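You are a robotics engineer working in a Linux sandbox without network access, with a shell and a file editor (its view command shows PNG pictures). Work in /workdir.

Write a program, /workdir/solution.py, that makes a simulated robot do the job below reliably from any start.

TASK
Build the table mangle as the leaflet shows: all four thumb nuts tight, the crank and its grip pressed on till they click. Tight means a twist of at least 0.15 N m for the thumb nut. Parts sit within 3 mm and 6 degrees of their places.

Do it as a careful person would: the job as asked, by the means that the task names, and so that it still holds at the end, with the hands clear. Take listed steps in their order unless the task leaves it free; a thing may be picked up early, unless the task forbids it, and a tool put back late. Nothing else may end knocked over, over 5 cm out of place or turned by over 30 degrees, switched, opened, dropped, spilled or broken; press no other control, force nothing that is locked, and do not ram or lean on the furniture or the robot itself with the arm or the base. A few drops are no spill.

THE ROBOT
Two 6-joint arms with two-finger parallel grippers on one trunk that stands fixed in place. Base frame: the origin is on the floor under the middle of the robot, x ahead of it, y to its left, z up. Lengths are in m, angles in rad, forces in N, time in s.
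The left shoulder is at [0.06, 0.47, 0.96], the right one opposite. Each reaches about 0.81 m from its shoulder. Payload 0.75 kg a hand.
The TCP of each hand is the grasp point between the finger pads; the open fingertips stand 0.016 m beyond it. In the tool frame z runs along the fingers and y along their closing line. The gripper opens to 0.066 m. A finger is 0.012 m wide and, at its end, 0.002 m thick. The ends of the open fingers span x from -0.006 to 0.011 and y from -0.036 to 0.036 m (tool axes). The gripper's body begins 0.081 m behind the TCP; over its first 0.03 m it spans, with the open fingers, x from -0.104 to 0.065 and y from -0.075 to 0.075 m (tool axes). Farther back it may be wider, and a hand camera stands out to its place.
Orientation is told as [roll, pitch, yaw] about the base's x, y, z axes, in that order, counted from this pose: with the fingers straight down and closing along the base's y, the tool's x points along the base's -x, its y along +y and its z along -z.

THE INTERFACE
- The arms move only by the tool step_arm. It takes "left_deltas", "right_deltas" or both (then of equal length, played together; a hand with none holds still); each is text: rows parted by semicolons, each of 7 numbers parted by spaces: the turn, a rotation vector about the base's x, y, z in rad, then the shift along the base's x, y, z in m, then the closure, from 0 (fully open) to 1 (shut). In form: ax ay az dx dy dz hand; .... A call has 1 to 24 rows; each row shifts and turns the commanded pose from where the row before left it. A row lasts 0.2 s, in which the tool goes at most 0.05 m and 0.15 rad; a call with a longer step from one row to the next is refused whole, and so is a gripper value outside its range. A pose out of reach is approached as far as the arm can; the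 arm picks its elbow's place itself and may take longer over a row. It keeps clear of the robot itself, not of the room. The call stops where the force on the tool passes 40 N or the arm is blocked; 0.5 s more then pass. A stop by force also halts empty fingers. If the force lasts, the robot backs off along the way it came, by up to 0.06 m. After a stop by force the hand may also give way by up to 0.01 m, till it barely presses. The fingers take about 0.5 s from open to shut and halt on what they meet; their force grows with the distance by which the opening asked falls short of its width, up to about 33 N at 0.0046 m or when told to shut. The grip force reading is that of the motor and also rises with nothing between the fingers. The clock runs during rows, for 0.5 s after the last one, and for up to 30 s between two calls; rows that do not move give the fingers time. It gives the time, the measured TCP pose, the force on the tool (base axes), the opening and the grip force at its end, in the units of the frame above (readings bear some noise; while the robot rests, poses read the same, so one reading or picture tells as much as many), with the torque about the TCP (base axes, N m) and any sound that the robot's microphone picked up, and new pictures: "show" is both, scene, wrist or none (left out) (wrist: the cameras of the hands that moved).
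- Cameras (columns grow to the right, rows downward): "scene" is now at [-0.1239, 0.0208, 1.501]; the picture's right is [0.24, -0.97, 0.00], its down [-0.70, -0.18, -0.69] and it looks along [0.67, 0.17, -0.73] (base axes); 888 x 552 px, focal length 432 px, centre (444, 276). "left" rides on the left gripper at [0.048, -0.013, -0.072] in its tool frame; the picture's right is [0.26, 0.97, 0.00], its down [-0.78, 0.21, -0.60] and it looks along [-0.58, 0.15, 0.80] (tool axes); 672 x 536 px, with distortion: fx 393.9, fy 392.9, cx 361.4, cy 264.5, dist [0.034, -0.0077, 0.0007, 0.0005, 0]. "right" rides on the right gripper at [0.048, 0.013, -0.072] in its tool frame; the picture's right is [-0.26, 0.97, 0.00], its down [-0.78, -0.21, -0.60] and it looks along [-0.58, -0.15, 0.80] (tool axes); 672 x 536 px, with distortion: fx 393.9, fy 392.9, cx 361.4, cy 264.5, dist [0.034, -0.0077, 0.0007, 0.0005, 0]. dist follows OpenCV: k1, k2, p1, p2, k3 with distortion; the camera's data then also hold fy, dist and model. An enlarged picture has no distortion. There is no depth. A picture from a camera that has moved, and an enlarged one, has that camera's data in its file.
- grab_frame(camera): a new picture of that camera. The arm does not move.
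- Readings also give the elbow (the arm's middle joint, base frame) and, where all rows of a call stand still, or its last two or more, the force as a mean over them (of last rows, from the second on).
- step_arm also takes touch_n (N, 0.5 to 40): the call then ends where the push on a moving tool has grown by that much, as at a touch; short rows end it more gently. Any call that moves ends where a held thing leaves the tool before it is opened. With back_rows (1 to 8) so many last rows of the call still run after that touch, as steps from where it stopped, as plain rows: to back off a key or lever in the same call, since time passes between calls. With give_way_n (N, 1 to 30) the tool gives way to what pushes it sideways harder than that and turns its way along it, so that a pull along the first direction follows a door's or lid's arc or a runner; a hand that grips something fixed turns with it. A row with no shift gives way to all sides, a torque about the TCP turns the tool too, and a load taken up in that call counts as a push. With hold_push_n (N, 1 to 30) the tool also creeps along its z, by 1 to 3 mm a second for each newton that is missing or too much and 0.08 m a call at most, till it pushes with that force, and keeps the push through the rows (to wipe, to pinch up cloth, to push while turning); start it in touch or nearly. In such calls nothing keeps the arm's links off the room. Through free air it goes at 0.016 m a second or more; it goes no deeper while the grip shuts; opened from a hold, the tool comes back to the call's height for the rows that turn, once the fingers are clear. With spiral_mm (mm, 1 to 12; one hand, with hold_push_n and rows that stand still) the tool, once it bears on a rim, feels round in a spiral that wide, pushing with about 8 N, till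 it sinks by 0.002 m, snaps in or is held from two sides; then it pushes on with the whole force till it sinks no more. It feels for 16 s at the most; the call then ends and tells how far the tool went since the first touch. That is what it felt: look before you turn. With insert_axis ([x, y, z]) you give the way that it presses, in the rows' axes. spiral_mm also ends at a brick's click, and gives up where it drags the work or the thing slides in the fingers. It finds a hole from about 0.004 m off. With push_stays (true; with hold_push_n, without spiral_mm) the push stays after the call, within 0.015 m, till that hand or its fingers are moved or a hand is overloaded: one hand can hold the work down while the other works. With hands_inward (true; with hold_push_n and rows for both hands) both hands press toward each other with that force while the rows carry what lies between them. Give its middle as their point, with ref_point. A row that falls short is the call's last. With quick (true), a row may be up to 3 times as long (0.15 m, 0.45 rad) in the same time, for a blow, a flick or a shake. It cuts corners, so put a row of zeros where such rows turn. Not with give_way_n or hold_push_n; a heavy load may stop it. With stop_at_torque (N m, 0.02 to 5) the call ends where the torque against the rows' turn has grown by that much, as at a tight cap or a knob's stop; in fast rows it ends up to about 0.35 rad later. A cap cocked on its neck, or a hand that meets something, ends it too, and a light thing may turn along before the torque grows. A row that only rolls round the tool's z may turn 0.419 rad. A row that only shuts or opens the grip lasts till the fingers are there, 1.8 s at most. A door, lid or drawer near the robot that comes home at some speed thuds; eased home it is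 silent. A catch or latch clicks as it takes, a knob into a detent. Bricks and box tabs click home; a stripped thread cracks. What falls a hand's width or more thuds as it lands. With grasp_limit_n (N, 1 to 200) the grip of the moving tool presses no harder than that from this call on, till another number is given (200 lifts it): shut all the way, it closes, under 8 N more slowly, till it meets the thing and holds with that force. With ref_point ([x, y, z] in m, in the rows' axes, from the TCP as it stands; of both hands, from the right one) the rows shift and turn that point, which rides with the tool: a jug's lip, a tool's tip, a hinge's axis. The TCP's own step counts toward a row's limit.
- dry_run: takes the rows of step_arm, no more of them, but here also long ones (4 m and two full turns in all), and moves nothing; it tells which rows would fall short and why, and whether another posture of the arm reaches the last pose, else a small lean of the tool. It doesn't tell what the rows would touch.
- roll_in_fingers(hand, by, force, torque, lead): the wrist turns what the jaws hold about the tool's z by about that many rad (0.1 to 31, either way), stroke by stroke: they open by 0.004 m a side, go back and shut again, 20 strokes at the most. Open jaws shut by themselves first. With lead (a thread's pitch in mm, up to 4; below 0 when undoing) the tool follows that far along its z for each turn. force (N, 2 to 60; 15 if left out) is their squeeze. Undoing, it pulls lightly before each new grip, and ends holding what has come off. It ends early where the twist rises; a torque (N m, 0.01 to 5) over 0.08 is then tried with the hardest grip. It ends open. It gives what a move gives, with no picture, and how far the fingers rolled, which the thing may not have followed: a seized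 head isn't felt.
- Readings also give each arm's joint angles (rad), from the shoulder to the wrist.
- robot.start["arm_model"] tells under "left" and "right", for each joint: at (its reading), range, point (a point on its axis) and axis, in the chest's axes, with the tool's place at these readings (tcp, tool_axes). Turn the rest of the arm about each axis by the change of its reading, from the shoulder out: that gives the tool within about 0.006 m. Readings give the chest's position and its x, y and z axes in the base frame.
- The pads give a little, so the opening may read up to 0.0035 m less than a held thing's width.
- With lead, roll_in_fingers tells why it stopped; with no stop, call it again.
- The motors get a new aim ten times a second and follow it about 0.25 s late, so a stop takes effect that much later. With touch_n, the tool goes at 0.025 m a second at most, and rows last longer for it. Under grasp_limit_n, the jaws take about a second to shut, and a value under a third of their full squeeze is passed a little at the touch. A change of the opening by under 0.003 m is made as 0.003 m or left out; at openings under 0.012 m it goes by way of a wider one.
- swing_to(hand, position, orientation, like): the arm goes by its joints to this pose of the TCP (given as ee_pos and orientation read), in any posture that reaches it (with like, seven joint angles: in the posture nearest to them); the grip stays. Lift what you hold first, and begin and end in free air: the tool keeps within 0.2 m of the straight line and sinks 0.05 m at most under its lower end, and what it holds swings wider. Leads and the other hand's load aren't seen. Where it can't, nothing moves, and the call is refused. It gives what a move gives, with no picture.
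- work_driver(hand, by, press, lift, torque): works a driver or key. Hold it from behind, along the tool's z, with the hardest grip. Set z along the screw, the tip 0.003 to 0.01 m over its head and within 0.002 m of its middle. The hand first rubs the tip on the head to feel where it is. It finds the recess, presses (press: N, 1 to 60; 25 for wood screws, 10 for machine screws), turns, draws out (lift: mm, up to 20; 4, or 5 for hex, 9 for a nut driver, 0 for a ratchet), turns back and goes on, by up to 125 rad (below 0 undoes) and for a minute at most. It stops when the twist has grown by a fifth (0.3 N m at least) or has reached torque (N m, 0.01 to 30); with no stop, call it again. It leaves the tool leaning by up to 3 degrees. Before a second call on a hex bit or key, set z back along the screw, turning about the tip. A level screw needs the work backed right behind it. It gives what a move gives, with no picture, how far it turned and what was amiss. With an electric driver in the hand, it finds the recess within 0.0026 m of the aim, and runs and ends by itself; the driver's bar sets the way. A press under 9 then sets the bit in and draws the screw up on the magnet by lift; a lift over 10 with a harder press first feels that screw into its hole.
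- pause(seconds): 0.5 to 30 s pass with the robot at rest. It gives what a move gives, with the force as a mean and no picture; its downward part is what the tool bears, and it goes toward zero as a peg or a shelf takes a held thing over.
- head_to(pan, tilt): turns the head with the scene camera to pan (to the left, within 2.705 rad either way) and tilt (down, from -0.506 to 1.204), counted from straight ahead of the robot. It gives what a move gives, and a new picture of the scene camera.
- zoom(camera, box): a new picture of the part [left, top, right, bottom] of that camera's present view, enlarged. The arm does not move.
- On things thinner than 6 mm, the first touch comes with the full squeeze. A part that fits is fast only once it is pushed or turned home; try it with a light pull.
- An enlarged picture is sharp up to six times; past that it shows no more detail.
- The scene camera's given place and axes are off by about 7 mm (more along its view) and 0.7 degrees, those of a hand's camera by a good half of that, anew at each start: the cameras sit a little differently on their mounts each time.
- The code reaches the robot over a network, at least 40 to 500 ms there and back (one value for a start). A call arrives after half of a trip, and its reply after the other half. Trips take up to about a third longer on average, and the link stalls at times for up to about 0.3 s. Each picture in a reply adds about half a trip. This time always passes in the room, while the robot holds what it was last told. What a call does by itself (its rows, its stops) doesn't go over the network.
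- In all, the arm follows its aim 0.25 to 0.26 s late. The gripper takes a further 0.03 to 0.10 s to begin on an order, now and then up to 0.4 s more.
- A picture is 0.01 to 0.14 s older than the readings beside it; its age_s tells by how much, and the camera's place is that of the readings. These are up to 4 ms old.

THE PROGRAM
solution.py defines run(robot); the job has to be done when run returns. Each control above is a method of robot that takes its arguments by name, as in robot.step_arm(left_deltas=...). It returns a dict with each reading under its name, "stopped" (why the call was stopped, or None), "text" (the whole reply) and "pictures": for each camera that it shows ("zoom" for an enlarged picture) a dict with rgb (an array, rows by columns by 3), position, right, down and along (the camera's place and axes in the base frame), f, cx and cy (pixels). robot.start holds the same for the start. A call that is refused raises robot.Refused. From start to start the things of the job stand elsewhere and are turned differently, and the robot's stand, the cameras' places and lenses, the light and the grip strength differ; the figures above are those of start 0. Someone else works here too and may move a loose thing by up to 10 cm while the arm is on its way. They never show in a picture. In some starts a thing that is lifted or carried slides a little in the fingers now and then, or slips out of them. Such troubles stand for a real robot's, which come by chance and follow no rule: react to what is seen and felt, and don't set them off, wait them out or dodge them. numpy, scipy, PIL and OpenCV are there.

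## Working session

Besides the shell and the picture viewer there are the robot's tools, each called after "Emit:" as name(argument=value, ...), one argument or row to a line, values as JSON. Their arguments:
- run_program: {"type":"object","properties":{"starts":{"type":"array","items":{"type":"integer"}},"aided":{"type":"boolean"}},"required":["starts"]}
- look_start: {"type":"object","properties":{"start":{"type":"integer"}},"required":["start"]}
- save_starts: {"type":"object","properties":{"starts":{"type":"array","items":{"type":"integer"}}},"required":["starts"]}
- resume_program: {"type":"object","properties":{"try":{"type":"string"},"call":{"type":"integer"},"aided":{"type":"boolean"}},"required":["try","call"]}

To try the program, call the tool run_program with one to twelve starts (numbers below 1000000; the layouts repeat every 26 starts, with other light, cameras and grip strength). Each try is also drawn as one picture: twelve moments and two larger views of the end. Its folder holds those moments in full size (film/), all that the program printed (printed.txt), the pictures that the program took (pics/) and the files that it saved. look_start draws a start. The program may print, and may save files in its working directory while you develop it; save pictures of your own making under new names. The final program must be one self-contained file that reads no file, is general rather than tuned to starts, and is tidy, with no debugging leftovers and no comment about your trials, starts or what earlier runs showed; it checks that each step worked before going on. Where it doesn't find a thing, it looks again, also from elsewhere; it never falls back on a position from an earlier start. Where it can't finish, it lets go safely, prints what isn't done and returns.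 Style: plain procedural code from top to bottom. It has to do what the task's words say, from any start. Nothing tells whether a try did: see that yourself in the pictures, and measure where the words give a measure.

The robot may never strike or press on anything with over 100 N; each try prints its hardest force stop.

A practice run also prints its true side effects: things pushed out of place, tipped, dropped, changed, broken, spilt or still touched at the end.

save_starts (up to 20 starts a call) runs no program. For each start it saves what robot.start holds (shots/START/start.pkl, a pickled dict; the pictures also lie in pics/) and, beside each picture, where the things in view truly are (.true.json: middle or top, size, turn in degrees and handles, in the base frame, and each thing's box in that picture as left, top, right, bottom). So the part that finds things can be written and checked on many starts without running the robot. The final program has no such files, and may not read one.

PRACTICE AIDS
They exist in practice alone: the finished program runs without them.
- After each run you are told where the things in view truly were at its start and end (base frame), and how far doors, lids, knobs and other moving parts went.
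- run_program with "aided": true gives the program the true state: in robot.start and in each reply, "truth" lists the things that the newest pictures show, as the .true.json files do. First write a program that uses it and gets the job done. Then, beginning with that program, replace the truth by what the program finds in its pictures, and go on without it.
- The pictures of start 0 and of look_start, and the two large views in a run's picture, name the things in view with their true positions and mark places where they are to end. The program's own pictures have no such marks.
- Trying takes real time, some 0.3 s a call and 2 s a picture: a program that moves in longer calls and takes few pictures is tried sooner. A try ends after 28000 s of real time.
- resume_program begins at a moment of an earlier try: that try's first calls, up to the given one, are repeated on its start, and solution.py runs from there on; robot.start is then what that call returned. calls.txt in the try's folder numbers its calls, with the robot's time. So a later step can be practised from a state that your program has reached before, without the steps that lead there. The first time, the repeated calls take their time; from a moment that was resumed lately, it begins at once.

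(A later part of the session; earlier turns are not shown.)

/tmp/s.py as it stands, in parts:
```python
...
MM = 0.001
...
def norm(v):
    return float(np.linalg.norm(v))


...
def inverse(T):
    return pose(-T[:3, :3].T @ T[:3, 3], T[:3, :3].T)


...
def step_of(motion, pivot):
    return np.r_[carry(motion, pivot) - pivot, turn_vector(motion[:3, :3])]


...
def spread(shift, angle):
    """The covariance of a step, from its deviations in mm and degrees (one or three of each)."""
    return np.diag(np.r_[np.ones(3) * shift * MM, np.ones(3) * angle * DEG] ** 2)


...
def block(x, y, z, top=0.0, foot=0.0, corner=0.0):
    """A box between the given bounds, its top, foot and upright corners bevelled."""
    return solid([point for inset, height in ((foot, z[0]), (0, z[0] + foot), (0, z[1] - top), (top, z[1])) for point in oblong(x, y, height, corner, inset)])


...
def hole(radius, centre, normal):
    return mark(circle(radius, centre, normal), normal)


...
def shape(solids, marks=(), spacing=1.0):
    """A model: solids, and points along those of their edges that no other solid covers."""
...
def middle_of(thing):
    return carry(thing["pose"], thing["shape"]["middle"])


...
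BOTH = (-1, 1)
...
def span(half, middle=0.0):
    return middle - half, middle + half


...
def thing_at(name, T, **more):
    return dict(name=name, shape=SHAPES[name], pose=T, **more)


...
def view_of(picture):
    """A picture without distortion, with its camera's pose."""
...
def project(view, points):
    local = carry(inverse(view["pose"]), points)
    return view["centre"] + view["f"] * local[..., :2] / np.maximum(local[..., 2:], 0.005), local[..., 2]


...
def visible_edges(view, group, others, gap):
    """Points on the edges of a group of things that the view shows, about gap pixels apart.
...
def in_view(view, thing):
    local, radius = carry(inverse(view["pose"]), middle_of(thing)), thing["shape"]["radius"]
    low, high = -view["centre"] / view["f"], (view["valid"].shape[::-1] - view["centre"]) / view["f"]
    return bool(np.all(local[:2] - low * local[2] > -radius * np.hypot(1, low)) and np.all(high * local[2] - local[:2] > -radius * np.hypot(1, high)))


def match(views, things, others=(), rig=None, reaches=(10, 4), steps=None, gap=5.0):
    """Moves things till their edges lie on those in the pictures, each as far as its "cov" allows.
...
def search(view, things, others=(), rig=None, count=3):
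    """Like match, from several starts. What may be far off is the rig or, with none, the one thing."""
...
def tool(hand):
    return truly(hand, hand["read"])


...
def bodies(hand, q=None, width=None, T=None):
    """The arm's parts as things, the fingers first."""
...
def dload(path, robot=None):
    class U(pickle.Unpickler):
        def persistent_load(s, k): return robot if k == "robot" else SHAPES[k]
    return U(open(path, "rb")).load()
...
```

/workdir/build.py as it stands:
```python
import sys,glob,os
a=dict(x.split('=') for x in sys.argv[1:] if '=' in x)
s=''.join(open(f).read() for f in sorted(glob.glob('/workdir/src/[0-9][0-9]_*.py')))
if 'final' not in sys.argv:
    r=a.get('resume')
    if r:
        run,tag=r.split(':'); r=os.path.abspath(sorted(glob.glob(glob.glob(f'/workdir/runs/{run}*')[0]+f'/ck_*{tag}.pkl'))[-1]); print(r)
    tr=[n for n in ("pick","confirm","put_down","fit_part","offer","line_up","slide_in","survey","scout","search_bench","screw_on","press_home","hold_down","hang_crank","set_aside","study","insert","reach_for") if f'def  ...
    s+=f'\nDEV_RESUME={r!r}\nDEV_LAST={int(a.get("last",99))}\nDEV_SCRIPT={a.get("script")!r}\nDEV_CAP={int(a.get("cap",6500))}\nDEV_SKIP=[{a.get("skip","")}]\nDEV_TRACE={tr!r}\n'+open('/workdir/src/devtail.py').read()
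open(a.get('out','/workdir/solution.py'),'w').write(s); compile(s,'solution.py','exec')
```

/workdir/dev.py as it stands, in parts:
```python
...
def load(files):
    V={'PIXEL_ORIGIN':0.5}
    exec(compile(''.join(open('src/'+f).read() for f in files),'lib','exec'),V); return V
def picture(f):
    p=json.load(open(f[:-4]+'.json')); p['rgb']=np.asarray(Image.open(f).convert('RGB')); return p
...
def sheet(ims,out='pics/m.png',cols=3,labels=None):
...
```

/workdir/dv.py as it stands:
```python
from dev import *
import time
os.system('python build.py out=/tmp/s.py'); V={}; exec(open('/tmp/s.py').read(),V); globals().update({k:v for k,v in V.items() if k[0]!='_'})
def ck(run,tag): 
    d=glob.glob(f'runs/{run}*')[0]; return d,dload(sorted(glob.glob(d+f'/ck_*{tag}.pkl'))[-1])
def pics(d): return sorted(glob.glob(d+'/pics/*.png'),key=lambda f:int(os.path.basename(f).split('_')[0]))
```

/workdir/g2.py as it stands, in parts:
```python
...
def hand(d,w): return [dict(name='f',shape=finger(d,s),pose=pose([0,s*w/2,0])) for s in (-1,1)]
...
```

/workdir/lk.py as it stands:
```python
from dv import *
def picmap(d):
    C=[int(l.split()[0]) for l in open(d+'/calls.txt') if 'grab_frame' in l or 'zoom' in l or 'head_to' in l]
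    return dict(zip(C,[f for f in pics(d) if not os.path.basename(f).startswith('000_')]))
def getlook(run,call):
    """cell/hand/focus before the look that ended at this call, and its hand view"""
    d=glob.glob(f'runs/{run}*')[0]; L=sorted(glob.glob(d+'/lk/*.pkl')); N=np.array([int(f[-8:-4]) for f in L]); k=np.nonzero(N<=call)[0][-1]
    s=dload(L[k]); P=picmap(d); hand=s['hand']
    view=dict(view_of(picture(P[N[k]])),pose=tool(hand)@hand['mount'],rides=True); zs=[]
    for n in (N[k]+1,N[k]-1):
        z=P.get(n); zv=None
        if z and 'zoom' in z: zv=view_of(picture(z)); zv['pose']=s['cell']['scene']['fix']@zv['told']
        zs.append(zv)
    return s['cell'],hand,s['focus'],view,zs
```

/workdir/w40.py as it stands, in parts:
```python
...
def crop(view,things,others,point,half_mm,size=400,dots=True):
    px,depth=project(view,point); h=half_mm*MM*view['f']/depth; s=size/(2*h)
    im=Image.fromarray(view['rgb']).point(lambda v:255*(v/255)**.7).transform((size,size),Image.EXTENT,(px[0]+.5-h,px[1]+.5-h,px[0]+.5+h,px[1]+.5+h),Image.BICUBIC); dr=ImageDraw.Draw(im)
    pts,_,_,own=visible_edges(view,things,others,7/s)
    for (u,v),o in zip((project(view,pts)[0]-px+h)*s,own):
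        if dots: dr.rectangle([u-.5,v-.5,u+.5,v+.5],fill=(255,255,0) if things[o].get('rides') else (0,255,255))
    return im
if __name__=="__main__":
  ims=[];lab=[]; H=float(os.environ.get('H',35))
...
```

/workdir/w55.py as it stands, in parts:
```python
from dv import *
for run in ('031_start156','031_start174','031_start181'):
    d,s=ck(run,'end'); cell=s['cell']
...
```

View /workdir/pics/m.png

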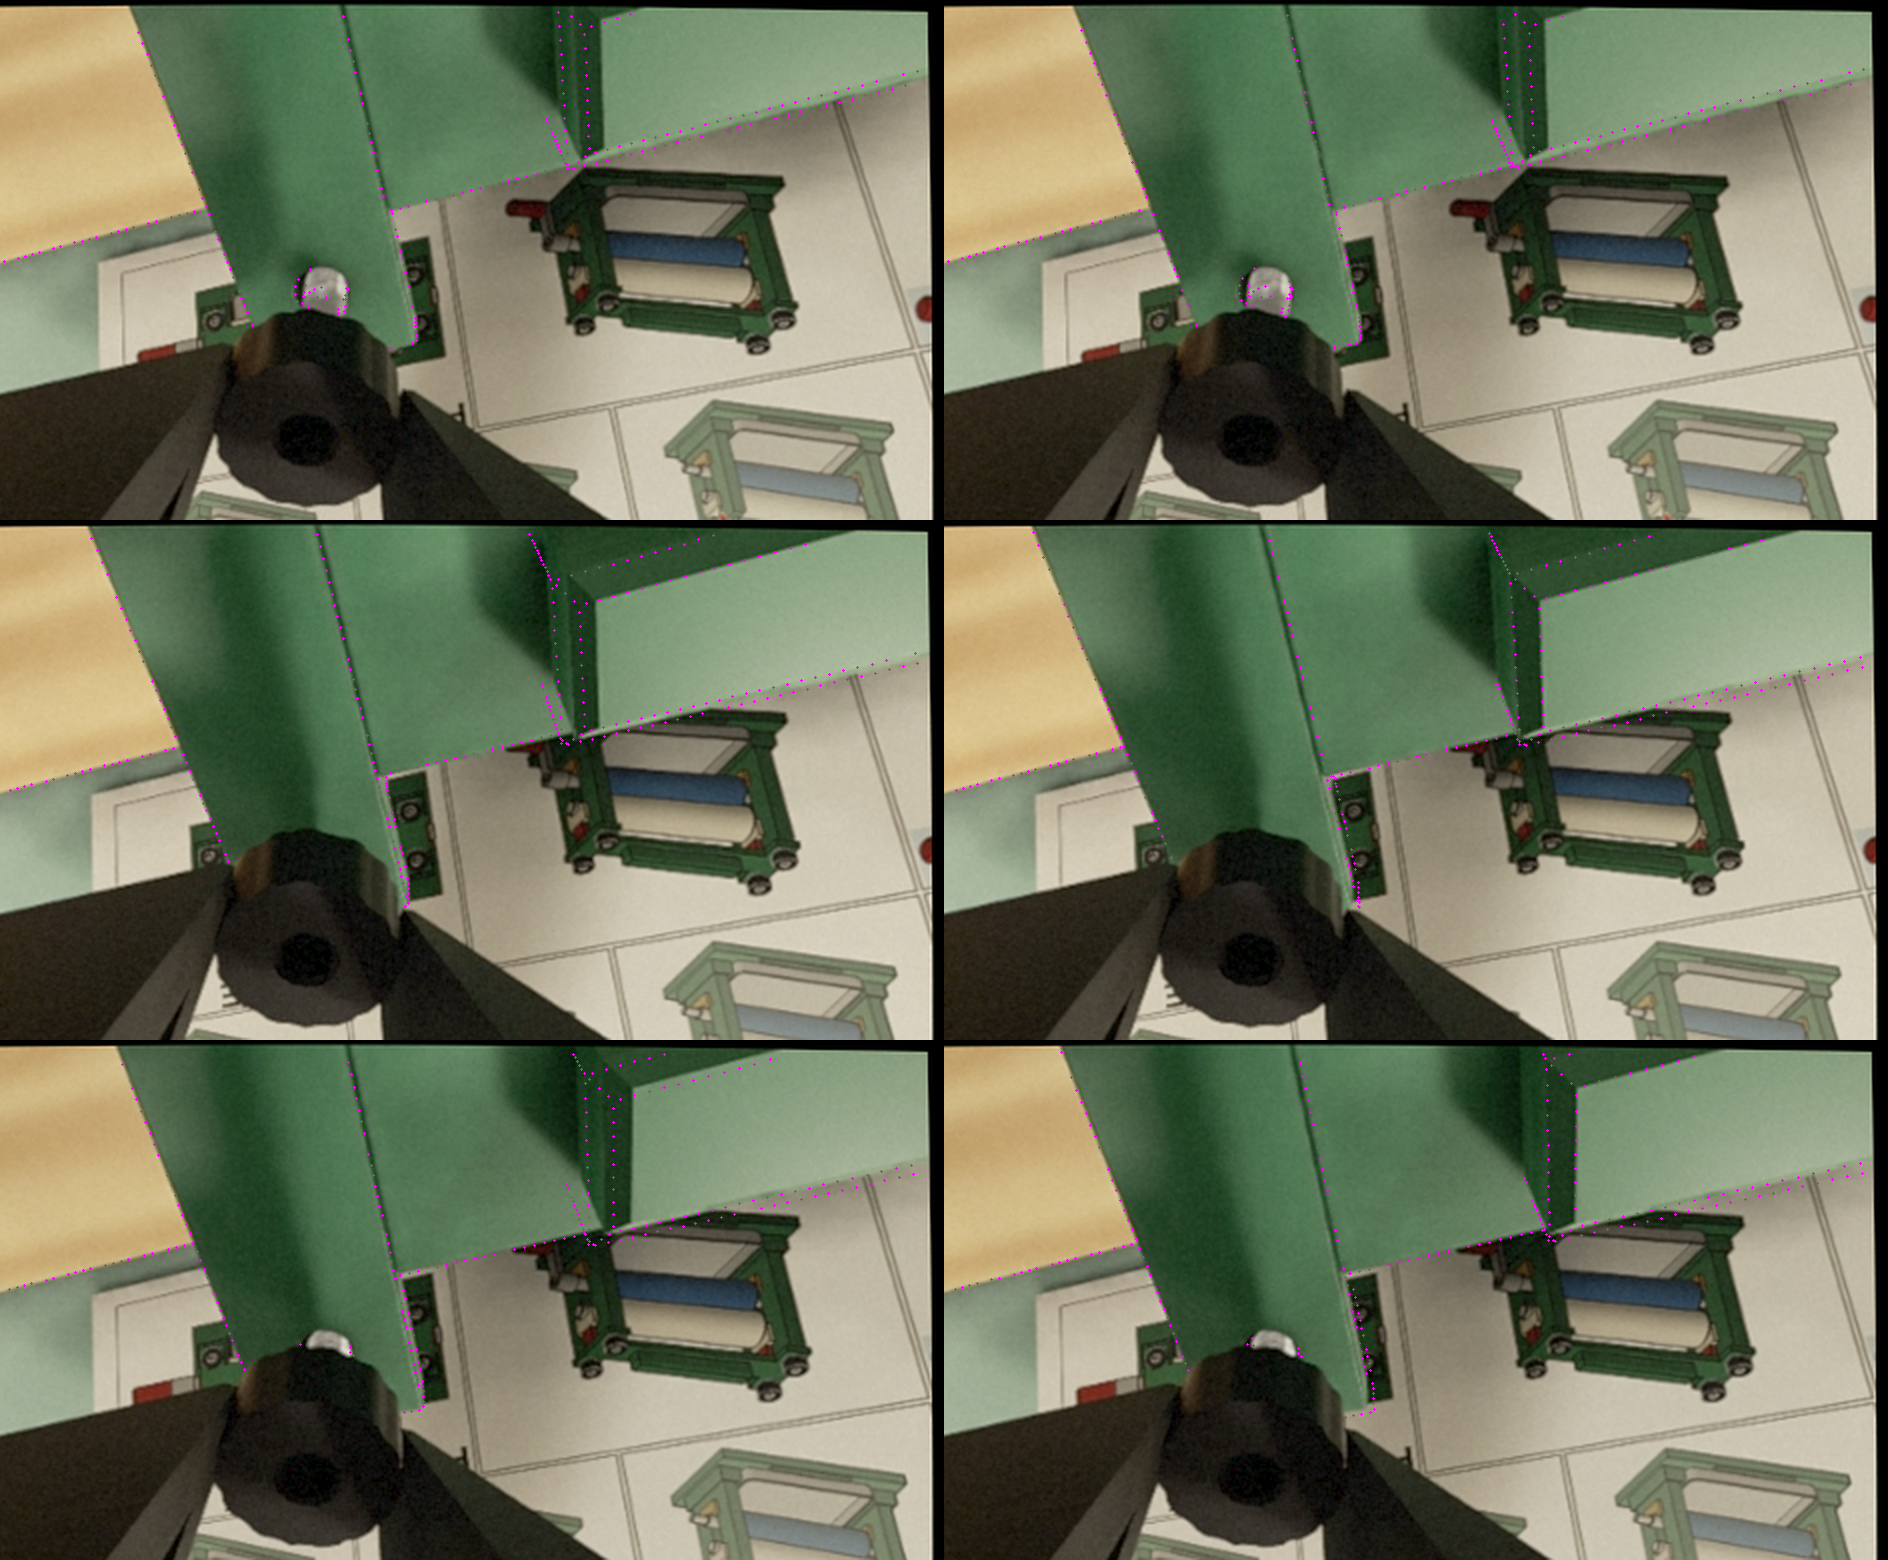

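```bash
cd /workdir && cat src/20_models.py src/25_parts.py; grep -l "oblong\|least_squares" w4*.py w5*.py
```

```text
# ---------------------------------------------------------------- the bench, the parts and the hands (mm)
# Parts are drawn as they stand in the finished mangle: x to the back, y to the left, z up.

BOTH = (-1, 1)
PIN = np.array([0, -21.7, -50.1])


def span(half, middle=0.0):
    return middle - half, middle + half


def frame_leg(side):
    return solid([(side * x, s * y, z) for s in BOTH for x, y, z in (
        (8.6, 8, 36), (36, 8, 36), (8.6, 8, 141.2), (36, 8, 141.2), (9.8, 6.8, 143), (34.8, 6.8, 143))])


def roller(stub):
    return shape([rod(20, span(80), Y, bevels=(2, 2)), rod(8, (80, 113), Y), rod(8, (-113, -80), Y)]
                 + [rod(4, (-133, -113), Y, bevels=(0.5, 0))] * stub, spacing=1.5)


def crank(*more):
    return shape([rod(11, (-22, 0), Y), block(span(6.6), (-21.7, -14.4), (-58, -6), foot=0.7, corner=0.7), rod(4, (-46, -21.7), Y, PIN * Z, (0.6, 0)), *more],
                 [hole(5.3, (0, 0, 0), Y), hole(5.3, (0, -22, 0), -Y)], spacing=0.7)


def pan():
    """The pan: four walls, a floor, and the edges of its rounded foot and rolled rim."""
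    walls = [block(span(0.7, s * 48.3), span(77), (0, 19.6)) for s in BOTH] + [block(span(48), span(0.7, s * 77.3), (0, 19.6)) for s in BOTH]
    hull = shape([solid(oblong(span(48.5), span(77.2), 1, 6) + oblong(span(50.2), span(78.7), 20.1, 7))],
                 [mark(oblong(span(47.4), span(76.4), 20.1, 5), Z)], spacing=1.5)
    return dict(shape(walls + [block(span(48), span(77), (0, 1.5))], spacing=2), **{key: hull[key] for key in EDGE_KEYS})


def finger(side):
    """A finger, its pad in the plane y = 0. Only the outline near its tip is matched in pictures."""
    wedge = solid([(x, side * y, 16) for x in (-1.55, 8.35) for y in (0.14, 1.86)]
                  + [(x, side * y, -36) for x in (-19.8, 18.75) for y in (5.1, 24.7)])
    root = solid([(x, side * y, z) for z, xs, ys in ((-36, (-20, 20), (5, 26)), (-42, (-27, 27), (5, 31)), (-52, (-28, 28), (5, 33)),
                                                     (-70, (-24, 24), (5, 33))) for x in xs for y in ys])
    model = shape([wedge, root], spacing=0.8)
    keep = model["points"][:, 2] > -22 * MM
    return dict(model, **{key: model[key][keep] for key in EDGE_KEYS if key != "sharp"}, sharp=np.zeros(keep.sum(), bool))


SHAPES = {
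    "board": shape([block((-230.4, 69.8), span(369.8), (-10, 0))], spacing=3),
    "holders": shape(
        [block(span(43, 5.2), span(15, y), (0, 14.1)) for y in (255, 330)]
        + [block(span(3.3, x + s * 12.4), span(4.9, y), (0, 26.3), top=0.6) for x in (-121.2, -191.2) for y in (-100, 100) for s in BOTH]
        + [block(span(9.1, x), span(4.9, y), (0, 16)) for x in (-121.2, -191.2) for y in (-100, 100)]
        + [rod(4.6, (0, 9.4), at=(35.3, -347, 0)), block((-18.4, -8.8), span(7.8, -347), (0, 13.5))],
        [square(span(37, 5.2), span(9, y), 14.11) for y in (255, 330)], spacing=1.5),
    "base": shape(
        [block(span(59.8), span(112.3), (3.5, 16.2), top=1.5, corner=1.6)]
        + [block(span(41.6), span(13.5, s * 95), (16.2, 36), top=1.3) for s in BOTH]
        + [block(span(2, s * 53.3), span(49.7), (16.2, 21.2), top=1) for s in BOTH],
        [square(span(37.6), span(9.5, s * 95), 36.01) for s in BOTH], spacing=1.5),
    "drip pan": pan(),
    "frame": shape([block(span(36), span(8), (0, 36))] + [frame_leg(s) for s in BOTH]
                   + [rod(3, (143, 158), at=(s * 24, 0, 0), bevels=(0, 0.9)) for s in BOTH], spacing=1.0),
    "lower bearing": shape(
        [block(span(8.05), span(13.6), (0, 15.9))]
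        + [block((s * 8.05, s * 16), (t * 8.6, t * 13.6), (0, 15.9)) for s in BOTH for t in BOTH]
        + [block((s * 8.6, s * 16), (t * 8.6, t * 13.6), (15.9, 22.7), top=1.2) for s in BOTH for t in BOTH], spacing=0.7),
    "upper bearing": shape(
        [block(span(8.05), span(13.6), (6.8, 22.8)), rod(3, (22.8, 31.8), bevels=(0, 0.9))]
        + [block((s * 8.05, s * 16), (t * 8.6, t * 13.6), (6.8, 22.8)) for s in BOTH for t in BOTH]
        + [block((s * 8.6, s * 16), (t * 8.6, t * 13.6), (0, 6.8), foot=1.2) for s in BOTH for t in BOTH], spacing=0.7),
    "drive roller": roller(1),
    "top roller": roller(0),
    "buffer": shape([block(span(7.9), span(13.9), (0, 17.6))], [hole(3.85, (0, 0, 17.6), Z), hole(3.85, (0, 0, 0), -Z)], spacing=0.7),
    "top bar": shape(
        [block(span(35.9), (s * 83.1, s * 106.9), (0, 7.8)) for s in BOTH]
        + [block(span(14.7), span(83.1), (0, 7.7)), block(span(8), span(61.5), (7.7, 26), top=2)],
        [hole(3.95, (s * 24, t * 95, 7.8), Z) for s in BOTH for t in BOTH], spacing=1.2),
    "thumb nut": shape([rod(8.05, (0, 3.8)), rod(10.8, (3.8, 14.9))], [hole(3.95, (0, 0, 14.9), Z), hole(3.95, (0, 0, 0), -Z)], spacing=0.7),
    "crank": crank(),
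    "grip": shape([rod(11, (-40.3, 0), Y, bevels=(3.05, 0))], [hole(5.2, (0, 0, 0), Y)], spacing=0.7),
    "crank with grip": crank(rod(11, (-41, -1), Y, PIN, (3, 0))),
    "table": shape([block((-236, 330), span(388), (-40, -10))], spacing=8),
    "leaflet": shape([solid([(x + back, y, z) for x, z in ((84, -10), (176, 288)) for y in (-232, 204) for back in (0, 40)])], spacing=8),
    "palm": shape([block((-36, 40), span(76), (-94, -66)), block((42, 66), span(12), (-91, -68)), block((-28, 28), span(28), (-140, -94)),
                   solid([(x, y, z) for y in span(29) for x, z in ((-28, -108), (-28, -125), (-66, -128), (-106, -107), (-93, -83), (-55, -100))])],
                  spacing=4),
    "wrist": shape([block(span(38), span(36), (-222, -135))], spacing=6),
    "forearm": shape([block(span(30), span(38), (-110, 15)), block(span(27), span(30), (-300, -110))], spacing=8),
    "upper arm": shape([block((-65, 35), span(45), (0, 340))], spacing=12),
    "platform": shape([block((-300, 183), span(700), (-170, -124))] + [rod(72, (-124, 25), at=(60, s * 470, 0)) for s in BOTH], spacing=8),
    "left finger": finger(1),
    "right finger": finger(-1),
}


# ---------------------------------------------------------------- what is known of each kind of part

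def spins(axis, count):
    return [turn(axis * 2 * np.pi * k / count) for k in range(count)]


def around(axis, centres, width, depth, cost=0.0):
    """Pinches across a cylinder, from all sides."""
    return [(centre, R @ X, width, depth, cost) for centre in centres for R in spins(axis, 24)[:12]]


# count; colour; the turns that leave it looking the same; the directions that point down when it
# lies stably; where its holder keeps it; and its pinches: middle (mm), closing line, width (mm), how
# far the fingertips pass that middle (mm), cost.
KINDS = {
    "drip pan": dict(
        count=1, colour="steel", same=spins(Z, 2), downs=[-Z], homes=[],
        pinches=[((s * 48.3, y, 11), X, 1.4, 2, abs(y) / 60) for s in BOTH for y in (-55, -28, 0, 28, 55)]
        + [((x, s * 77.3, 11), Y, 1.4, 2, 0.7 + abs(x) / 60) for s in BOTH for x in (-25, 0, 25)]),
    "frame": dict(
        count=2, colour="green", same=spins(Z, 2), downs=[-Z, Y], homes=[spot(5.2, y, 0) for y in (255, 330)],
        pinches=[((s * 21, 0, z), Y, 16, 2, cost) for s in BOTH for z, cost in ((110, 0), (95, 0.2))]
        + [((s * 22.3, 0, 85), X, 27.4, 3, 5) for s in BOTH]),
    "lower bearing": dict(
        count=2, colour="brass", same=spins(Z, 2), downs=[-Z, Z, Y, X], homes=[],
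        pinches=[((0, 0, 8.5), Y, 27.2, 1, 0), ((0, 0, 9.5), X, 16.1, 1, 1), ((0, 0, 5), Y, 27.2, 1, 0.5)]
        + [((s * 10, 0, 13), Y, 27.2, 1, 2) for s in BOTH] + [((0, s * 11, 12), X, 32, 1, 2.5) for s in BOTH]),
    "upper bearing": dict(
        count=2, colour="cream", same=spins(Z, 2), downs=[-Z, Y, X], homes=[],
        pinches=[((0, 0, 14), Y, 27.2, 1, 0), ((0, 0, 16), X, 16.1, 1, 1), ((0, 0, 18), Y, 27.2, 1, 0.7)]
        + [((s * 10, 0, 14), Y, 27.2, 1, 2) for s in BOTH] + [((0, s * 11, 14), X, 32, 1, 2.5) for s in BOTH]),
    "drive roller": dict(
        count=1, colour="blue", same=spins(Y, 24), axis=Y, downs=[-Z], homes=[spot(-191.2, 0, 24)],
        pinches=[pinch for y in (-28, -14, 0, 14, 28) for pinch in around(Y, [(0, y, 0)], 40, 5, abs(y) / 25)]),
    "top roller": dict(
        count=1, colour="cream", same=spins(Y, 24), axis=Y, downs=[-Z], homes=[spot(-121.2, 0, 24)],
        pinches=[pinch for y in (-28, -14, 0, 14, 28) for pinch in around(Y, [(0, y, 0)], 40, 5, abs(y) / 25)]),
    "buffer": dict(
        count=2, colour="red", same=spins(Z, 2) + [turn(np.pi * X), turn(np.pi * Y)], downs=[-Z, X, Y], homes=[],
        pinches=[((0, 0, 8.8), Y, 27.8, 1, 0), ((0, 0, 8.8), X, 15.8, 1, 0.3), ((0, 0, 8.8), Z, 17.6, 1, 0.3)]),
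    "top bar": dict(
        count=1, colour="green", same=spins(Z, 2), downs=[-Z], homes=[],
        pinches=[((0, y, 15), X, 16, 1, abs(y) / 25) for y in (-30, -15, 0, 15, 30)]),
    "thumb nut": dict(
        count=4, colour="black", same=spins(Z, 24), axis=Z, downs=[-Z, Z, X], homes=[],
        pinches=around(Z, [(0, 0, 9)], 21.6, 1.5)),
    "crank": dict(
        count=1, colour="steel", same=[np.eye(3)], downs=[unit([1, 0, -0.076]), unit([-1, 0, -0.076]), Y],
        homes=[spot(35.3, -347, 0, np.column_stack([-Y, -Z, X]))],
        pinches=around(Y, [(0, -11, 0)], 22, 2.5) + around(Y, [(0, -7, 0)], 22, 2.5, 0.4) + around(Y, [(0, -4.5, 0)], 22, 2.5, 1)
        + around(Y, [PIN - 9.3 * Y], 8, 1.5, 2.5) + [((0, -18, -22), X, 13.2, 2, 2), ((0, -18, -24), Y, 7.3, 3, 2)]),
    "grip": dict(
        count=1, colour="red", same=spins(Y, 24), axis=Y, downs=[-Z, Y], homes=[],
        pinches=around(Y, [(0, -22, 0)], 22, 2.5) + around(Y, [(0, -29, 0)], 22, 2.5, 0.4)),
}


def thing_at(name, T, **more):
    return dict(name=name, shape=SHAPES[name], pose=T, **more)


def centred(name, R, middle):
    """The pose of a part that is turned by R and has its middle at the given point."""
    return pose(middle - R @ SHAPES[name]["middle"], R)


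def lying_turns(name, count):
    """The orientations in which a part lies stably, count to a full turn about the vertical."""
    kind = KINDS[name]
    return [yaw @ turn_between(down, -Z) for down in kind["downs"]
            for yaw in spins(Z, count)[:1 if abs(kind.get("axis", 0 * Z) @ down) > 0.9 else count]]


def turn_apart(name, A, B):
    """The angle between two orientations of a part, its symmetry aside."""
    kind = KINDS[name]
    if "axis" in kind:
        return angle_between(A @ kind["axis"], B @ kind["axis"])
    return min(norm(turn_vector(A.T @ B @ same)) for same in kind["same"])
```

```bash
cd /workdir && for f in w46.py w48.py w50.py w51.py w52.py w53.py; do echo "--- $f"; cat $f | cut -c1-260 | head -40; done; sed -n 60,212p src/10_math.py
```

```text
--- w46.py
from lk import *
import sys
name=sys.argv[1].replace('_',' ')
for run in sys.argv[2:]:
    d=glob.glob(f'runs/{run}*')[0]; P=picmap(d); L=sorted(glob.glob(d+'/lk/*.pkl')); N=np.array([int(f[-8:-4]) for f in L]); out=[]; lastc=-99
    for call,f in P.items():
        if 'zoom' not in f or call<N[0] or call-lastc<12: continue
        k=min(np.searchsorted(N,call),len(N)-1); c=dload(L[k])['cell']
        if (name,0) not in c['mounted']: continue
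        v=view_of(picture(f)); v=dict(v,pose=c['scene']['fix']@v['told'],rides=True); p=c['mounted'][name,0]
        near=dload(L[np.abs(N-call).argmin()])['cell']
        built=fixed([t for t in c['things'] if (t.get('mounted') or t['name']=='base') and t is not p])
        scr=screens_of(near) if np.abs(N-call).min()<=2 else screens_of(near)[:3]
        rig={'pivot':v['pose'][:3,3],'cov':spread(1.5,.1)}
        fits=[match([v],[dict(p,pose=pose(np.array([0,y,0])*MM)@spot(0,0,p['pose'][2,3]/MM,p['pose'][:3,:3]),cov=spread((2,2,.3),(.3,.3,1)))]+built,scr,rig,(8,5,4)) for y in (-2.5,0,2.5)]
        fit=max(fits,key=lambda f:f['scores'][0])
        if fit['counts'][0]>150 and fit['scores'][0]>.5: out.append('%d:%s%.2f'%(call,mm(fit['things'][0]['pose'][:2,3]-c['mounted']['base',0]['pose'][:2,3]),fit['scores'][0])); lastc=call
    print(run,' '.join(out))
--- w48.py
from w40 import *
ims=[];lab=[]
for a in sys.argv[1:]:
    run,call=a.split(':'); call=int(call)
    cell,hand,focus,v=replay(run,call); p=[t for t in cell['things'] if t['name']=='drip pan'][0]
    im=Image.fromarray(v['rgb']).resize((1008,804),Image.BICUBIC); dr=ImageDraw.Draw(im)
    pts,_,_,own=visible_edges(v,[p],bodies(hand,T=tool(hand))[:2],8)
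    for (u,w) in (project(v,pts)[0]+.5)*1.5: dr.rectangle([u-.5,w-.5,u+.5,w+.5],fill=(255,0,255))
    ims.append(im); lab.append(a)
sheet(ims,cols=2,labels=lab); os.system('rm -rf ov lk log.txt')
--- w50.py
from dv import *
import pickle
from PIL import ImageDraw
D=pickle.load(open('/tmp/pan.pkl','rb')); ims=[];lab=[]; S=10
for run,vs,T,oth in D[:8]:
    for v,y0 in zip(vs,(-78,78)):
        ys,xs=np.meshgrid(y0+12-np.arange(24*S)/S,-25-np.arange(45*S)/S)
        px=project(v,np.dstack([xs,ys,0*xs+35.5])*MM)[0].astype(np.float32)
        im=Image.fromarray(cv2.remap(v['rgb'],px,None,cv2.INTER_CUBIC)); dr=ImageDraw.Draw(im)
        for y in range(y0-12,y0+13):
            u=(y0+12-y)*S; dr.line([u,0,u,14 if y%5==0 else 6],fill=(255,0,0)); 
            if y%5==0: dr.text((u-8,16),str(y),fill=(255,0,0))
        for x in range(-70,-25):
            w=(-25-x)*S; dr.line([0,w,14 if x%5==0 else 6,w],fill=(255,0,0))
            if x%5==0: dr.text((16,w-5),str(x),fill=(255,0,0))
        ims.append(im); lab.append('')
    print(run,mm(T[:2,3]))
    ims[-2:]=ims[-2:][::-1]
sheet(ims,cols=8,labels=lab)
--- w51.py
from dv import *
import pickle
D=pickle.load(open('/tmp/pan.pkl','rb'))
def rounded(a,b,r,z):
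    return [(sx*(a-r)+r*np.cos(t),sy*(b-r)+r*np.sin(t),z) for k,(sx,sy) in enumerate(((1,1),(-1,1),(-1,-1),(1,-1))) for t in np.linspace(0,np.pi/2,5)+k*np.pi/2]
def model(p):
    walls = [block(span(0.7, s * 48.3), span(77), (0, 19.6)) for s in BOTH] + [block(span(48), span(0.7, s * 77.3), (0, 19.6)) for s in BOTH]
    hull=shape([solid(rounded(p['a'],p['b'],p['r'],p['z'])+rounded(p['a3'],p['b3'],p['r3'],p['z3']))],[mark(rounded(p['a2'],p['b2'],p['r2'],p['z2']),Z)],spacing=1.5)
    return dict(shape(walls + [block(span(48), span(77), (0, 1.5))], spacing=2), **{key: hull[key] for key in EDGE_KEYS})
p=dict(a=49.5,b=78.5,r=5,z=19.6,a2=47.4,b2=76.4,r2=5,z2=19.7,a3=48.5,b3=77.5,r3=5,z3=.5)
Y0=[-1.9,.7,-1.6,-2,-1.9,-2.2,-1.7,.3,0]
poses=[spot(0,y,16.2,T[:3,:3]) for (run,vs,T,oth),y in zip(D,Y0)][:8]
def total(p,upd=False):
    sh=model(p); s=0
    for k,((run,vs,T,oth),P) in enumerate(zip(D,poses)):
        others=[thing_at(n,Q) for n,Q in oth if n=='base']
        f=match(vs,[dict(thing_at('drip pan',P),shape=sh,cov=spread((1,1,.02),(.02,.02,1)))],others,None,(6,4) if upd else (3,),gap=4); s+=f['score']
        if upd: poses[k]=f['things'][0]['pose']
    return s/len(poses)
best=total(p,True); best=total(p,True); best=total(p); print(best,[mm(P[:2,3]) for P in poses])
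for it in range(2):
    for k in p:
        ds=np.array([-1.2,-.8,-.4,0,.4,.8,1.2])*(2 if k[0]=='r' else 1)*(1 if it==0 else .5)
        vals=[total(dict(p,**{k:p[k]+d})) for d in ds]; p[k]+=ds[np.argmax(vals)]; print(k,round(p[k],2),np.round(vals,3).tolist(),flush=True)
    total(p,True); print([mm(P[:2,3]) for P in poses])
--- w52.py
from w39 import *
import pickle,re
D=pickle.load(open('/tmp/pan.pkl','rb'))
for run,vs,T,oth in D:
    others=[thing_at(n,Q) for n,Q in oth if n=='base']
    print(run,mm(T[:2,3]),[ (mm(f['things'][0]['pose'][:2,3]),round(f['score'],2)) for y in (-2.5,0,2.5) for f in [match(vs,[dict(thing_at('drip pan',spot(0,y,16.2)),cov=spread((1.2,1.5,1),.8))],others,None,(10,6,4))]])
--- w53.py
from w39 import *
import re
for run in sys.argv[1:]:
    d=glob.glob(f'runs/{run}*')[0]; L=open(d+'/log.txt').read().split('\n'); n=[int(l.split()[0]) for l in L if 'slide_in = True' in l and int(l.split()[0])<int([k for k in L if '=== STEP 1 ' in k][0].split()[0])][-1]
    calls=[int(l.split()[0]) for l in L if re.match(r'\s*\d+\s+\d+\s+look.*held.*base',l) and int(l.split()[0])<=n][-8:]; g=None; out=[]
    for call in calls:
        cell,hand,focus,view,zs=getlook(run,call); old=hand['held']['pose'].copy()
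        if g is not None: hand['grasp']=g; carry_along(hand)
        V['hand_view']=lambda c,h: view; V['scene_view']=lambda *a: zs[0]; V['dlog']=lambda *a: None; V['_prelook']=lambda *a: None; V['draw']=lambda *a: None
        V['look'](cell,hand,focus); g=hand['grasp']; out.append('%s>%s %.2f'%(mm(old[:2,3]),mm(hand['held']['pose'][:2,3]),hand['held']['score']))
    print(run,out[0],out[3],out[-1])
os.system('rm -rf ov lk log.txt')
def pose(at=(0, 0, 0), R=None):
    T = np.eye(4)
    T[:3, 3] = at
    if R is not None:
        T[:3, :3] = R
    return T


def spot(x, y, z, R=None):
    """A pose given in millimetres."""
    return pose(np.array([x, y, z]) * MM, R)


def inverse(T):
    return pose(-T[:3, :3].T @ T[:3, 3], T[:3, :3].T)


def carry(T, points):
    return np.asarray(points) @ T[:3, :3].T + T[:3, 3]


def nudge(step, pivot):
    """The motion that turns by step[3:] about the pivot and shifts it by step[:3]."""
    R = turn(step[3:])
    return pose(pivot + step[:3] - R @ pivot, R)


def step_of(motion, pivot):
    return np.r_[carry(motion, pivot) - pivot, turn_vector(motion[:3, :3])]


def about(point, vector):
    """The motion that turns by a rotation vector about a point."""
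    return nudge(np.r_[0, 0, 0, vector], point)


def spread(shift, angle):
    """The covariance of a step, from its deviations in mm and degrees (one or three of each)."""
    return np.diag(np.r_[np.ones(3) * shift * MM, np.ones(3) * angle * DEG] ** 2)


# ---------------------------------------------------------------- solid models

def solid(corners):
    """The convex hull of corners (mm): its planes, and its edges with their two face normals."""
    corners = np.unique(np.round(np.asarray(corners, float), 6), axis=0) * MM
    hull = ConvexHull(corners)
    edges = []
    for face, (triangle, neighbours) in enumerate(zip(hull.simplices, hull.neighbors)):
        for k, other in enumerate(neighbours):
            n1, n2 = hull.equations[face, :3], hull.equations[other, :3]
            if other > face and n1 @ n2 < 0.9999:
                edges.append([corners[triangle[k - 1]], corners[triangle[k - 2]], n1, n2])
    distinct = np.unique(np.round(hull.equations, 4) + 0.0, axis=0, return_index=True)[1]
    return {"planes": hull.equations[distinct], "corners": corners[hull.vertices], "edges": np.array(edges)}


def oblong(x, y, height, corner=0.0, inset=0.0):
    """The outline of a level rectangle between the given bounds, its corners rounded."""
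    radius = max(corner - inset, 0.0)
    (x0, x1), (y0, y1) = (np.sort(bounds) + np.array([1, -1]) * (inset + radius) for bounds in (x, y))
    return [(cx + radius * np.cos(a), cy + radius * np.sin(a), height) for k, (cx, cy) in enumerate(((x1, y1), (x0, y1), (x0, y0), (x1, y0)))
            for a in (k + np.linspace(0, 1, 5 if radius else 1)) * np.pi / 2]


def block(x, y, z, top=0.0, foot=0.0, corner=0.0):
    """A box between the given bounds, its top, foot and upright corners bevelled."""
    return solid([point for inset, height in ((foot, z[0]), (0, z[0] + foot), (0, z[1] - top), (top, z[1])) for point in oblong(x, y, height, corner, inset)])


def circle(radius, centre, axis):
    count = 48 if radius > 12 else 32 if radius > 5 else 20
    a = np.arange(count)[:, None] * 2 * np.pi / count
    u = unit(np.cross(axis, X if abs(axis[0]) < 0.9 else Y))
    return np.asarray(centre) + radius * 1.003 * (np.cos(a) * u + np.sin(a) * np.cross(axis, u))


def rod(radius, ends, axis=Z, at=(0, 0, 0), bevels=(0, 0)):
    """A cylinder along an axis through a point, its two ends bevelled."""
    (a, b), (p, q) = ends, bevels
    profile = [(radius - p, a), (radius, a + p), (radius, b - q), (radius - q, b)]
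    return solid(np.vstack([circle(r, np.asarray(at) + h * axis, axis) for r, h in profile]))


def mark(outline, normal):
    """The edges of a closed outline (mm) on a face, such as the rim of a hole."""
    outline = np.asarray(outline, float) * MM
    return np.array([[a, b, normal, normal] for a, b in zip(outline, np.roll(outline, 1, 0))])


def hole(radius, centre, normal):
    return mark(circle(radius, centre, normal), normal)


def square(x, y, z):
    return mark(oblong(x, y, z), Z)


def depth_in(body, points):
    """How deep points lie in a solid (below zero: outside)."""
    return -(points @ body["planes"][:, :3].T + body["planes"][:, 3]).max(axis=1)


def wire(solids, spacing):
    """Points along all edges of the solids, for finding collisions."""
    points = np.vstack([np.linspace(a, b, int(norm(b - a) / (spacing * MM)) + 2) for body in solids for a, b in body["edges"][:, :2]])
    return points[np.unique(np.round(points / (spacing * MM)), axis=0, return_index=True)[1]]


def shape(solids, marks=(), spacing=1.0):
    """A model: solids, and points along those of their edges that no other solid covers."""
    rows = []
    for index, edges in enumerate([body["edges"] for body in solids] + list(marks)):
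        lengths = np.linalg.norm(edges[:, 1] - edges[:, 0], axis=1)
        counts = np.maximum(1, np.round(lengths / (spacing * MM))).astype(int)
        share = np.concatenate([(np.arange(n) + 0.5) / n for n in counts])[:, None]
        a, b, n1, n2 = np.repeat(edges, counts, axis=0).transpose(1, 0, 2)
        points, free = a + share * (b - a), np.ones(len(a), bool)
        for other in solids[:index] + solids[index + 1:] if index < len(solids) else []:
            for out, back in ((n1, n2), (n2, n1)):
                free &= depth_in(other, points + 0.1 * MM * (out - 0.5 * unit(back - out * (out * back).sum(1)[:, None]))) < 0
        sharp = ((n1 * n2).sum(1) < 0.9) | (index >= len(solids))
        rows.append(np.c_[points, unit(b - a), n1, n2, sharp, np.repeat(lengths / counts, counts)][free])
    rows = np.vstack(rows)
    corners = np.vstack([body["corners"] for body in solids])
    low, high = corners.min(0), corners.max(0)
    return {"solids": solids, "points": rows[:, :3], "along": rows[:, 3:6], "n1": rows[:, 6:9], "n2": rows[:, 9:12],
            "sharp": rows[:, 12] > 0, "length": rows[:, 13], "rank": np.arange(len(rows)) * 0.6180339887 % 1,
            "corners": corners, "wire": wire(solids, 2 * spacing), "low": low, "high": high, "middle": (low + high) / 2, "radius": norm(high - low) / 2}


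def middle_of(thing):
    return carry(thing["pose"], thing["shape"]["middle"])


def gap_between(a, b, limit):
    """About how far two things are apart (below zero: how deep they overlap), limit at the most."""
    for p, q in ((a, b), (b, a)):
        middle = carry(inverse(q["pose"]), middle_of(p))
        if norm(middle - np.clip(middle, q["shape"]["low"], q["shape"]["high"])) > p["shape"]["radius"] + limit:
            return limit
    for p, q in ((a, b), (b, a)):
        points = carry(inverse(q["pose"]) @ p["pose"], p["shape"]["wire"])
        points = points[np.all((points > q["shape"]["low"] - limit) & (points < q["shape"]["high"] + limit), axis=1)]
        for body in q["shape"]["solids"] if len(points) else ():
            limit = min(limit, -depth_in(body, points).max())
    return limit


def gap_to(thing, others, limit):
    for other in others:
        limit = gap_between(thing, other, max(limit, 0.0)) if limit > 0 else limit
    return limit
```

```bash
cd /workdir && cat > w57.py <<'E'
# collect hand views that show a part well
from lk import *
import pickle,re,random
def collect(name,runs,n=6,mincount=120):
    out=[]
    for run in runs:
        d=glob.glob(f'runs/{run}*')[0]; P=picmap(d); L=sorted(glob.glob(d+'/lk/*.pkl')); random.seed(1); random.shuffle(L); got=[]
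        for f in L[:150]:
            s=dload(f); cell,hand=s['cell'],s['hand']; call=int(f[-8:-4])
            if call not in P: continue
            view=dict(view_of(picture(P[call])),pose=tool(hand)@hand['mount'],rides=False)
            for t in cell['things']:
                if t['name']==name and in_view(view,t) and norm(middle_of(t)-view['pose'][:3,3])<0.17+t['shape']['radius']*.5 and t.get('score',0)>.45:
                    if any(norm(step_of(inverse(t['pose'])@view['pose']@inverse(g),np.zeros(3))*[1,1,1,.1,.1,.1])<.02 for g in got): continue
                    oth=[o for o in cell['things'] if o is not t and in_view(view,o)]+bodies(hand,T=tool(hand))[:2]
                    fit=search(view,[dict(t,cov=spread(2,.7))],oth)
                    if fit['counts'][0]>mincount and fit['score']>.45:
                        got.append(inverse(t['pose'])@view['pose']); view['smooth']={}
                        out.append((run,call,view,fit['things'][0]['pose'],[(o['name'],o['pose']) for o in oth])); break
            if len(got)>=n: break
    return out
if __name__=='__main__':
    name=sys.argv[1].replace('_',' ')
    D=collect(name,['032_start208','032_start222','032_start231','032_start211','031_start174','031_start181','031_start156'],int(sys.argv[2]),int(sys.argv[3])); print(len(D)); pickle.dump(D,open(f'/tmp/{sys.argv[1]}.pkl','wb'))
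E
time python w57.py top_bar 6 150
cat > w58.py <<'E'
from dv import *
import pickle
def refine(key,model,p,rounds=2,step=1.0,only=None):
    name=key.replace('_',' '); D=pickle.load(open(f'/tmp/{key}.pkl','rb')); poses=[x[3] for x in D]; oths=[[dict(thing_at(n,Q),margin=.6*MM*('finger' in n)) for n,Q in x[4]] for x in D]
    def total(p,upd=False):
        sh=model(p); s=0
        for k,(x,P) in enumerate(zip(D,poses)):
            f=match([x[2]],[dict(thing_at(name,P),shape=sh,cov=spread(1,.4))],oths[k],None,(7,4) if upd else (4,),gap=5); s+=f['score']
            if upd: poses[k]=f['things'][0]['pose']
        return s/len(poses)
    print('start %.3f'%total(p,True))
    for it in range(rounds):
        for k in only or p:
            ds=np.array([-2,-1,0,1,2])*step*(.7 if it==0 else .3); ds=ds[p[k]+ds>=0]
            vals=[total(dict(p,**{k:p[k]+d})) for d in ds]; p[k]+=ds[np.argmax(vals)]; print(k,round(p[k],2),np.round(vals,3).tolist(),flush=True)
        print('%.3f'%total(p,True),{k:round(float(v),2) for k,v in p.items()})
    return D,poses,oths
def show(key,sh,D,poses,oths,idx):
    ims=[]
    for k in idx:
        v=D[k][2]; t=dict(thing_at(key.replace('_',' '),poses[k]),shape=sh); px=project(v,visible_edges(v,[t],oths[k],7)[0])[0]
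        c=(px.max(0)+px.min(0))/2; h=max((px.max(0)-px.min(0)).max()/2+10,60); box=np.r_[c-h,c+h].astype(int); S=600/(box[2]-box[0])
        im=Image.fromarray(v['rgb']).point(lambda v:255*(v/255)**.7).crop(tuple(box)).resize((600,600),Image.BICUBIC); d=ImageDraw.Draw(im)
        for u,w in (px+.5-box[:2])*S: d.rectangle([u-.5,w-.5,u+.5,w+.5],fill=(255,0,255))
        ims.append(im)
    sheet(ims,cols=3,labels=[str(k) for k in idx])
E
cat > w59.py <<'E'
from w58 import *
def model(p): return shape([block(span(p['px']), (s * p['y0'], s * p['y1']), (0, p['pz']),top=p['pt']) for s in BOTH]
        + [block(span(p['bx']), span(p['y0']), (0, p['bz']),top=p['bt']), block(span(p['rx']), span(p['ry']), (p['bz']-1, p['rz']), top=p['rt'])],
        [hole(3.95, (s * 24, t * 95, p['pz']), Z) for s in BOTH for t in BOTH], spacing=1.2)
p=dict(ry=60.5,rt=1.2,rx=8,rz=26,bx=14.7,bz=7.7,bt=0,px=35.9,y0=83.1,y1=106.9,pz=7.8,pt=0)
D,poses,oths=refine('top_bar',model,p)
show('top_bar',model(p),D,poses,oths,range(0,len(D),len(D)//8)[:9])
E
time timeout 560 python w59.py
```

```text
42
start 0.541
ry 59.1 [0.551, 0.551, 0.547, 0.536, 0.535]
rt 1.9 [0.543, 0.551, 0.589, 0.551]
rx 8.0 [0.501, 0.538, 0.589, 0.546, 0.53]
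rz 26.0 [0.579, 0.585, 0.589, 0.568, 0.558]
bx 14.7 [0.496, 0.526, 0.589, 0.554, 0.496]
bz 7.7 [0.541, 0.57, 0.589, 0.582, 0.566]
bt 0.0 [0.589, 0.544, 0.49]
px 35.9 [0.554, 0.573, 0.589, 0.574, 0.553]
y0 83.1 [0.536, 0.566, 0.589, 0.567, 0.534]
y1 106.9 [0.524, 0.571, 0.589, 0.564, 0.529]
pz 7.8 [0.529, 0.567, 0.589, 0.561, 0.531]
pt 0.0 [0.589, 0.536, 0.48]
0.591 {'ry': 59.1, 'rt': 1.9, 'rx': 8.0, 'rz': 26.0, 'bx': 14.7, 'bz': 7.7, 'bt': 0.0, 'px': 35.9, 'y0': 83.1, 'y1': 106.9, 'pz': 7.8, 'pt': 0.0}
ry 59.7 [0.59, 0.592, 0.597, 0.606, 0.614]
rt 2.2 [0.552, 0.581, 0.614, 0.615, 0.587]
rx 8.0 [0.526, 0.568, 0.615, 0.606, 0.581]
rz 25.7 [0.611, 0.618, 0.615, 0.605, 0.592]
bx 14.7 [0.563, 0.595, 0.618, 0.612, 0.577]
bz 7.7 [0.605, 0.615, 0.618, 0.612, 0.602]
bt 0.0 [0.618, 0.603, 0.583]
px 35.9 [0.609, 0.617, 0.618, 0.614, 0.604]
y0 83.1 [0.602, 0.614, 0.618, 0.601, 0.589]
y1 106.9 [0.598, 0.612, 0.618, 0.613, 0.595]
pz 7.8 [0.601, 0.615, 0.618, 0.612, 0.596]
pt 0.0 [0.618, 0.594, 0.56]
0.618 {'ry': 59.7, 'rt': 2.2, 'rx': 8.0, 'rz': 25.7, 'bx': 14.7, 'bz': 7.7, 'bt': 0.0, 'px': 35.9, 'y0': 83.1, 'y1': 106.9, 'pz': 7.8, 'pt': 0.0}
real	0m10.184s
user	0m9.567s
sys	0m0.303s

real	0m42.159s
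user	0m42.229s
sys	0m0.156s
```

```bash
cd /workdir && python w57.py top_bar 14 100 && sed -i 's/^p=.*/p=dict(ry=60,rt=2.1,rx=8,rz=25.8,bx=14.7,bz=7.7,bt=0,px=35.9,y0=83.1,y1=106.9,pz=7.8,pt=0)/; s/refine(.top_bar.,model,p)/refine("top_bar",model,p,2,.4)/' w59.py && time timeout 560 python w59.py | tail -14
```

```text
98
0.632 {'ry': 60.0, 'rt': 2.1, 'rx': 8.0, 'rz': 25.8, 'bx': 14.7, 'bz': 7.7, 'bt': 0.0, 'px': 35.62, 'y0': 83.1, 'y1': 106.9, 'pz': 7.8, 'pt': 0.0}
ry 60.0 [0.634, 0.635, 0.635, 0.634, 0.631]
rt 2.1 [0.62, 0.632, 0.635, 0.63, 0.626]
rx 8.0 [0.616, 0.628, 0.635, 0.633, 0.622]
rz 25.68 [0.635, 0.636, 0.635, 0.634, 0.631]
bx 14.7 [0.625, 0.633, 0.636, 0.633, 0.626]
bz 7.58 [0.636, 0.636, 0.636, 0.632, 0.629]
bt 0.12 [0.636, 0.638, 0.627]
px 35.62 [0.634, 0.637, 0.638, 0.638, 0.637]
y0 83.22 [0.63, 0.633, 0.638, 0.641, 0.639]
y1 106.9 [0.638, 0.641, 0.641, 0.639, 0.635]
pz 7.68 [0.639, 0.642, 0.641, 0.638, 0.635]
pt 0.0 [0.642, 0.64, 0.627]
0.643 {'ry': 60.0, 'rt': 2.1, 'rx': 8.0, 'rz': 25.68, 'bx': 14.7, 'bz': 7.58, 'bt': 0.12, 'px': 35.62, 'y0': 83.22, 'y1': 106.9, 'pz': 7.68, 'pt': 0.0}
real	1m26.214s
user	1m26.118s
sys	0m0.312s
```

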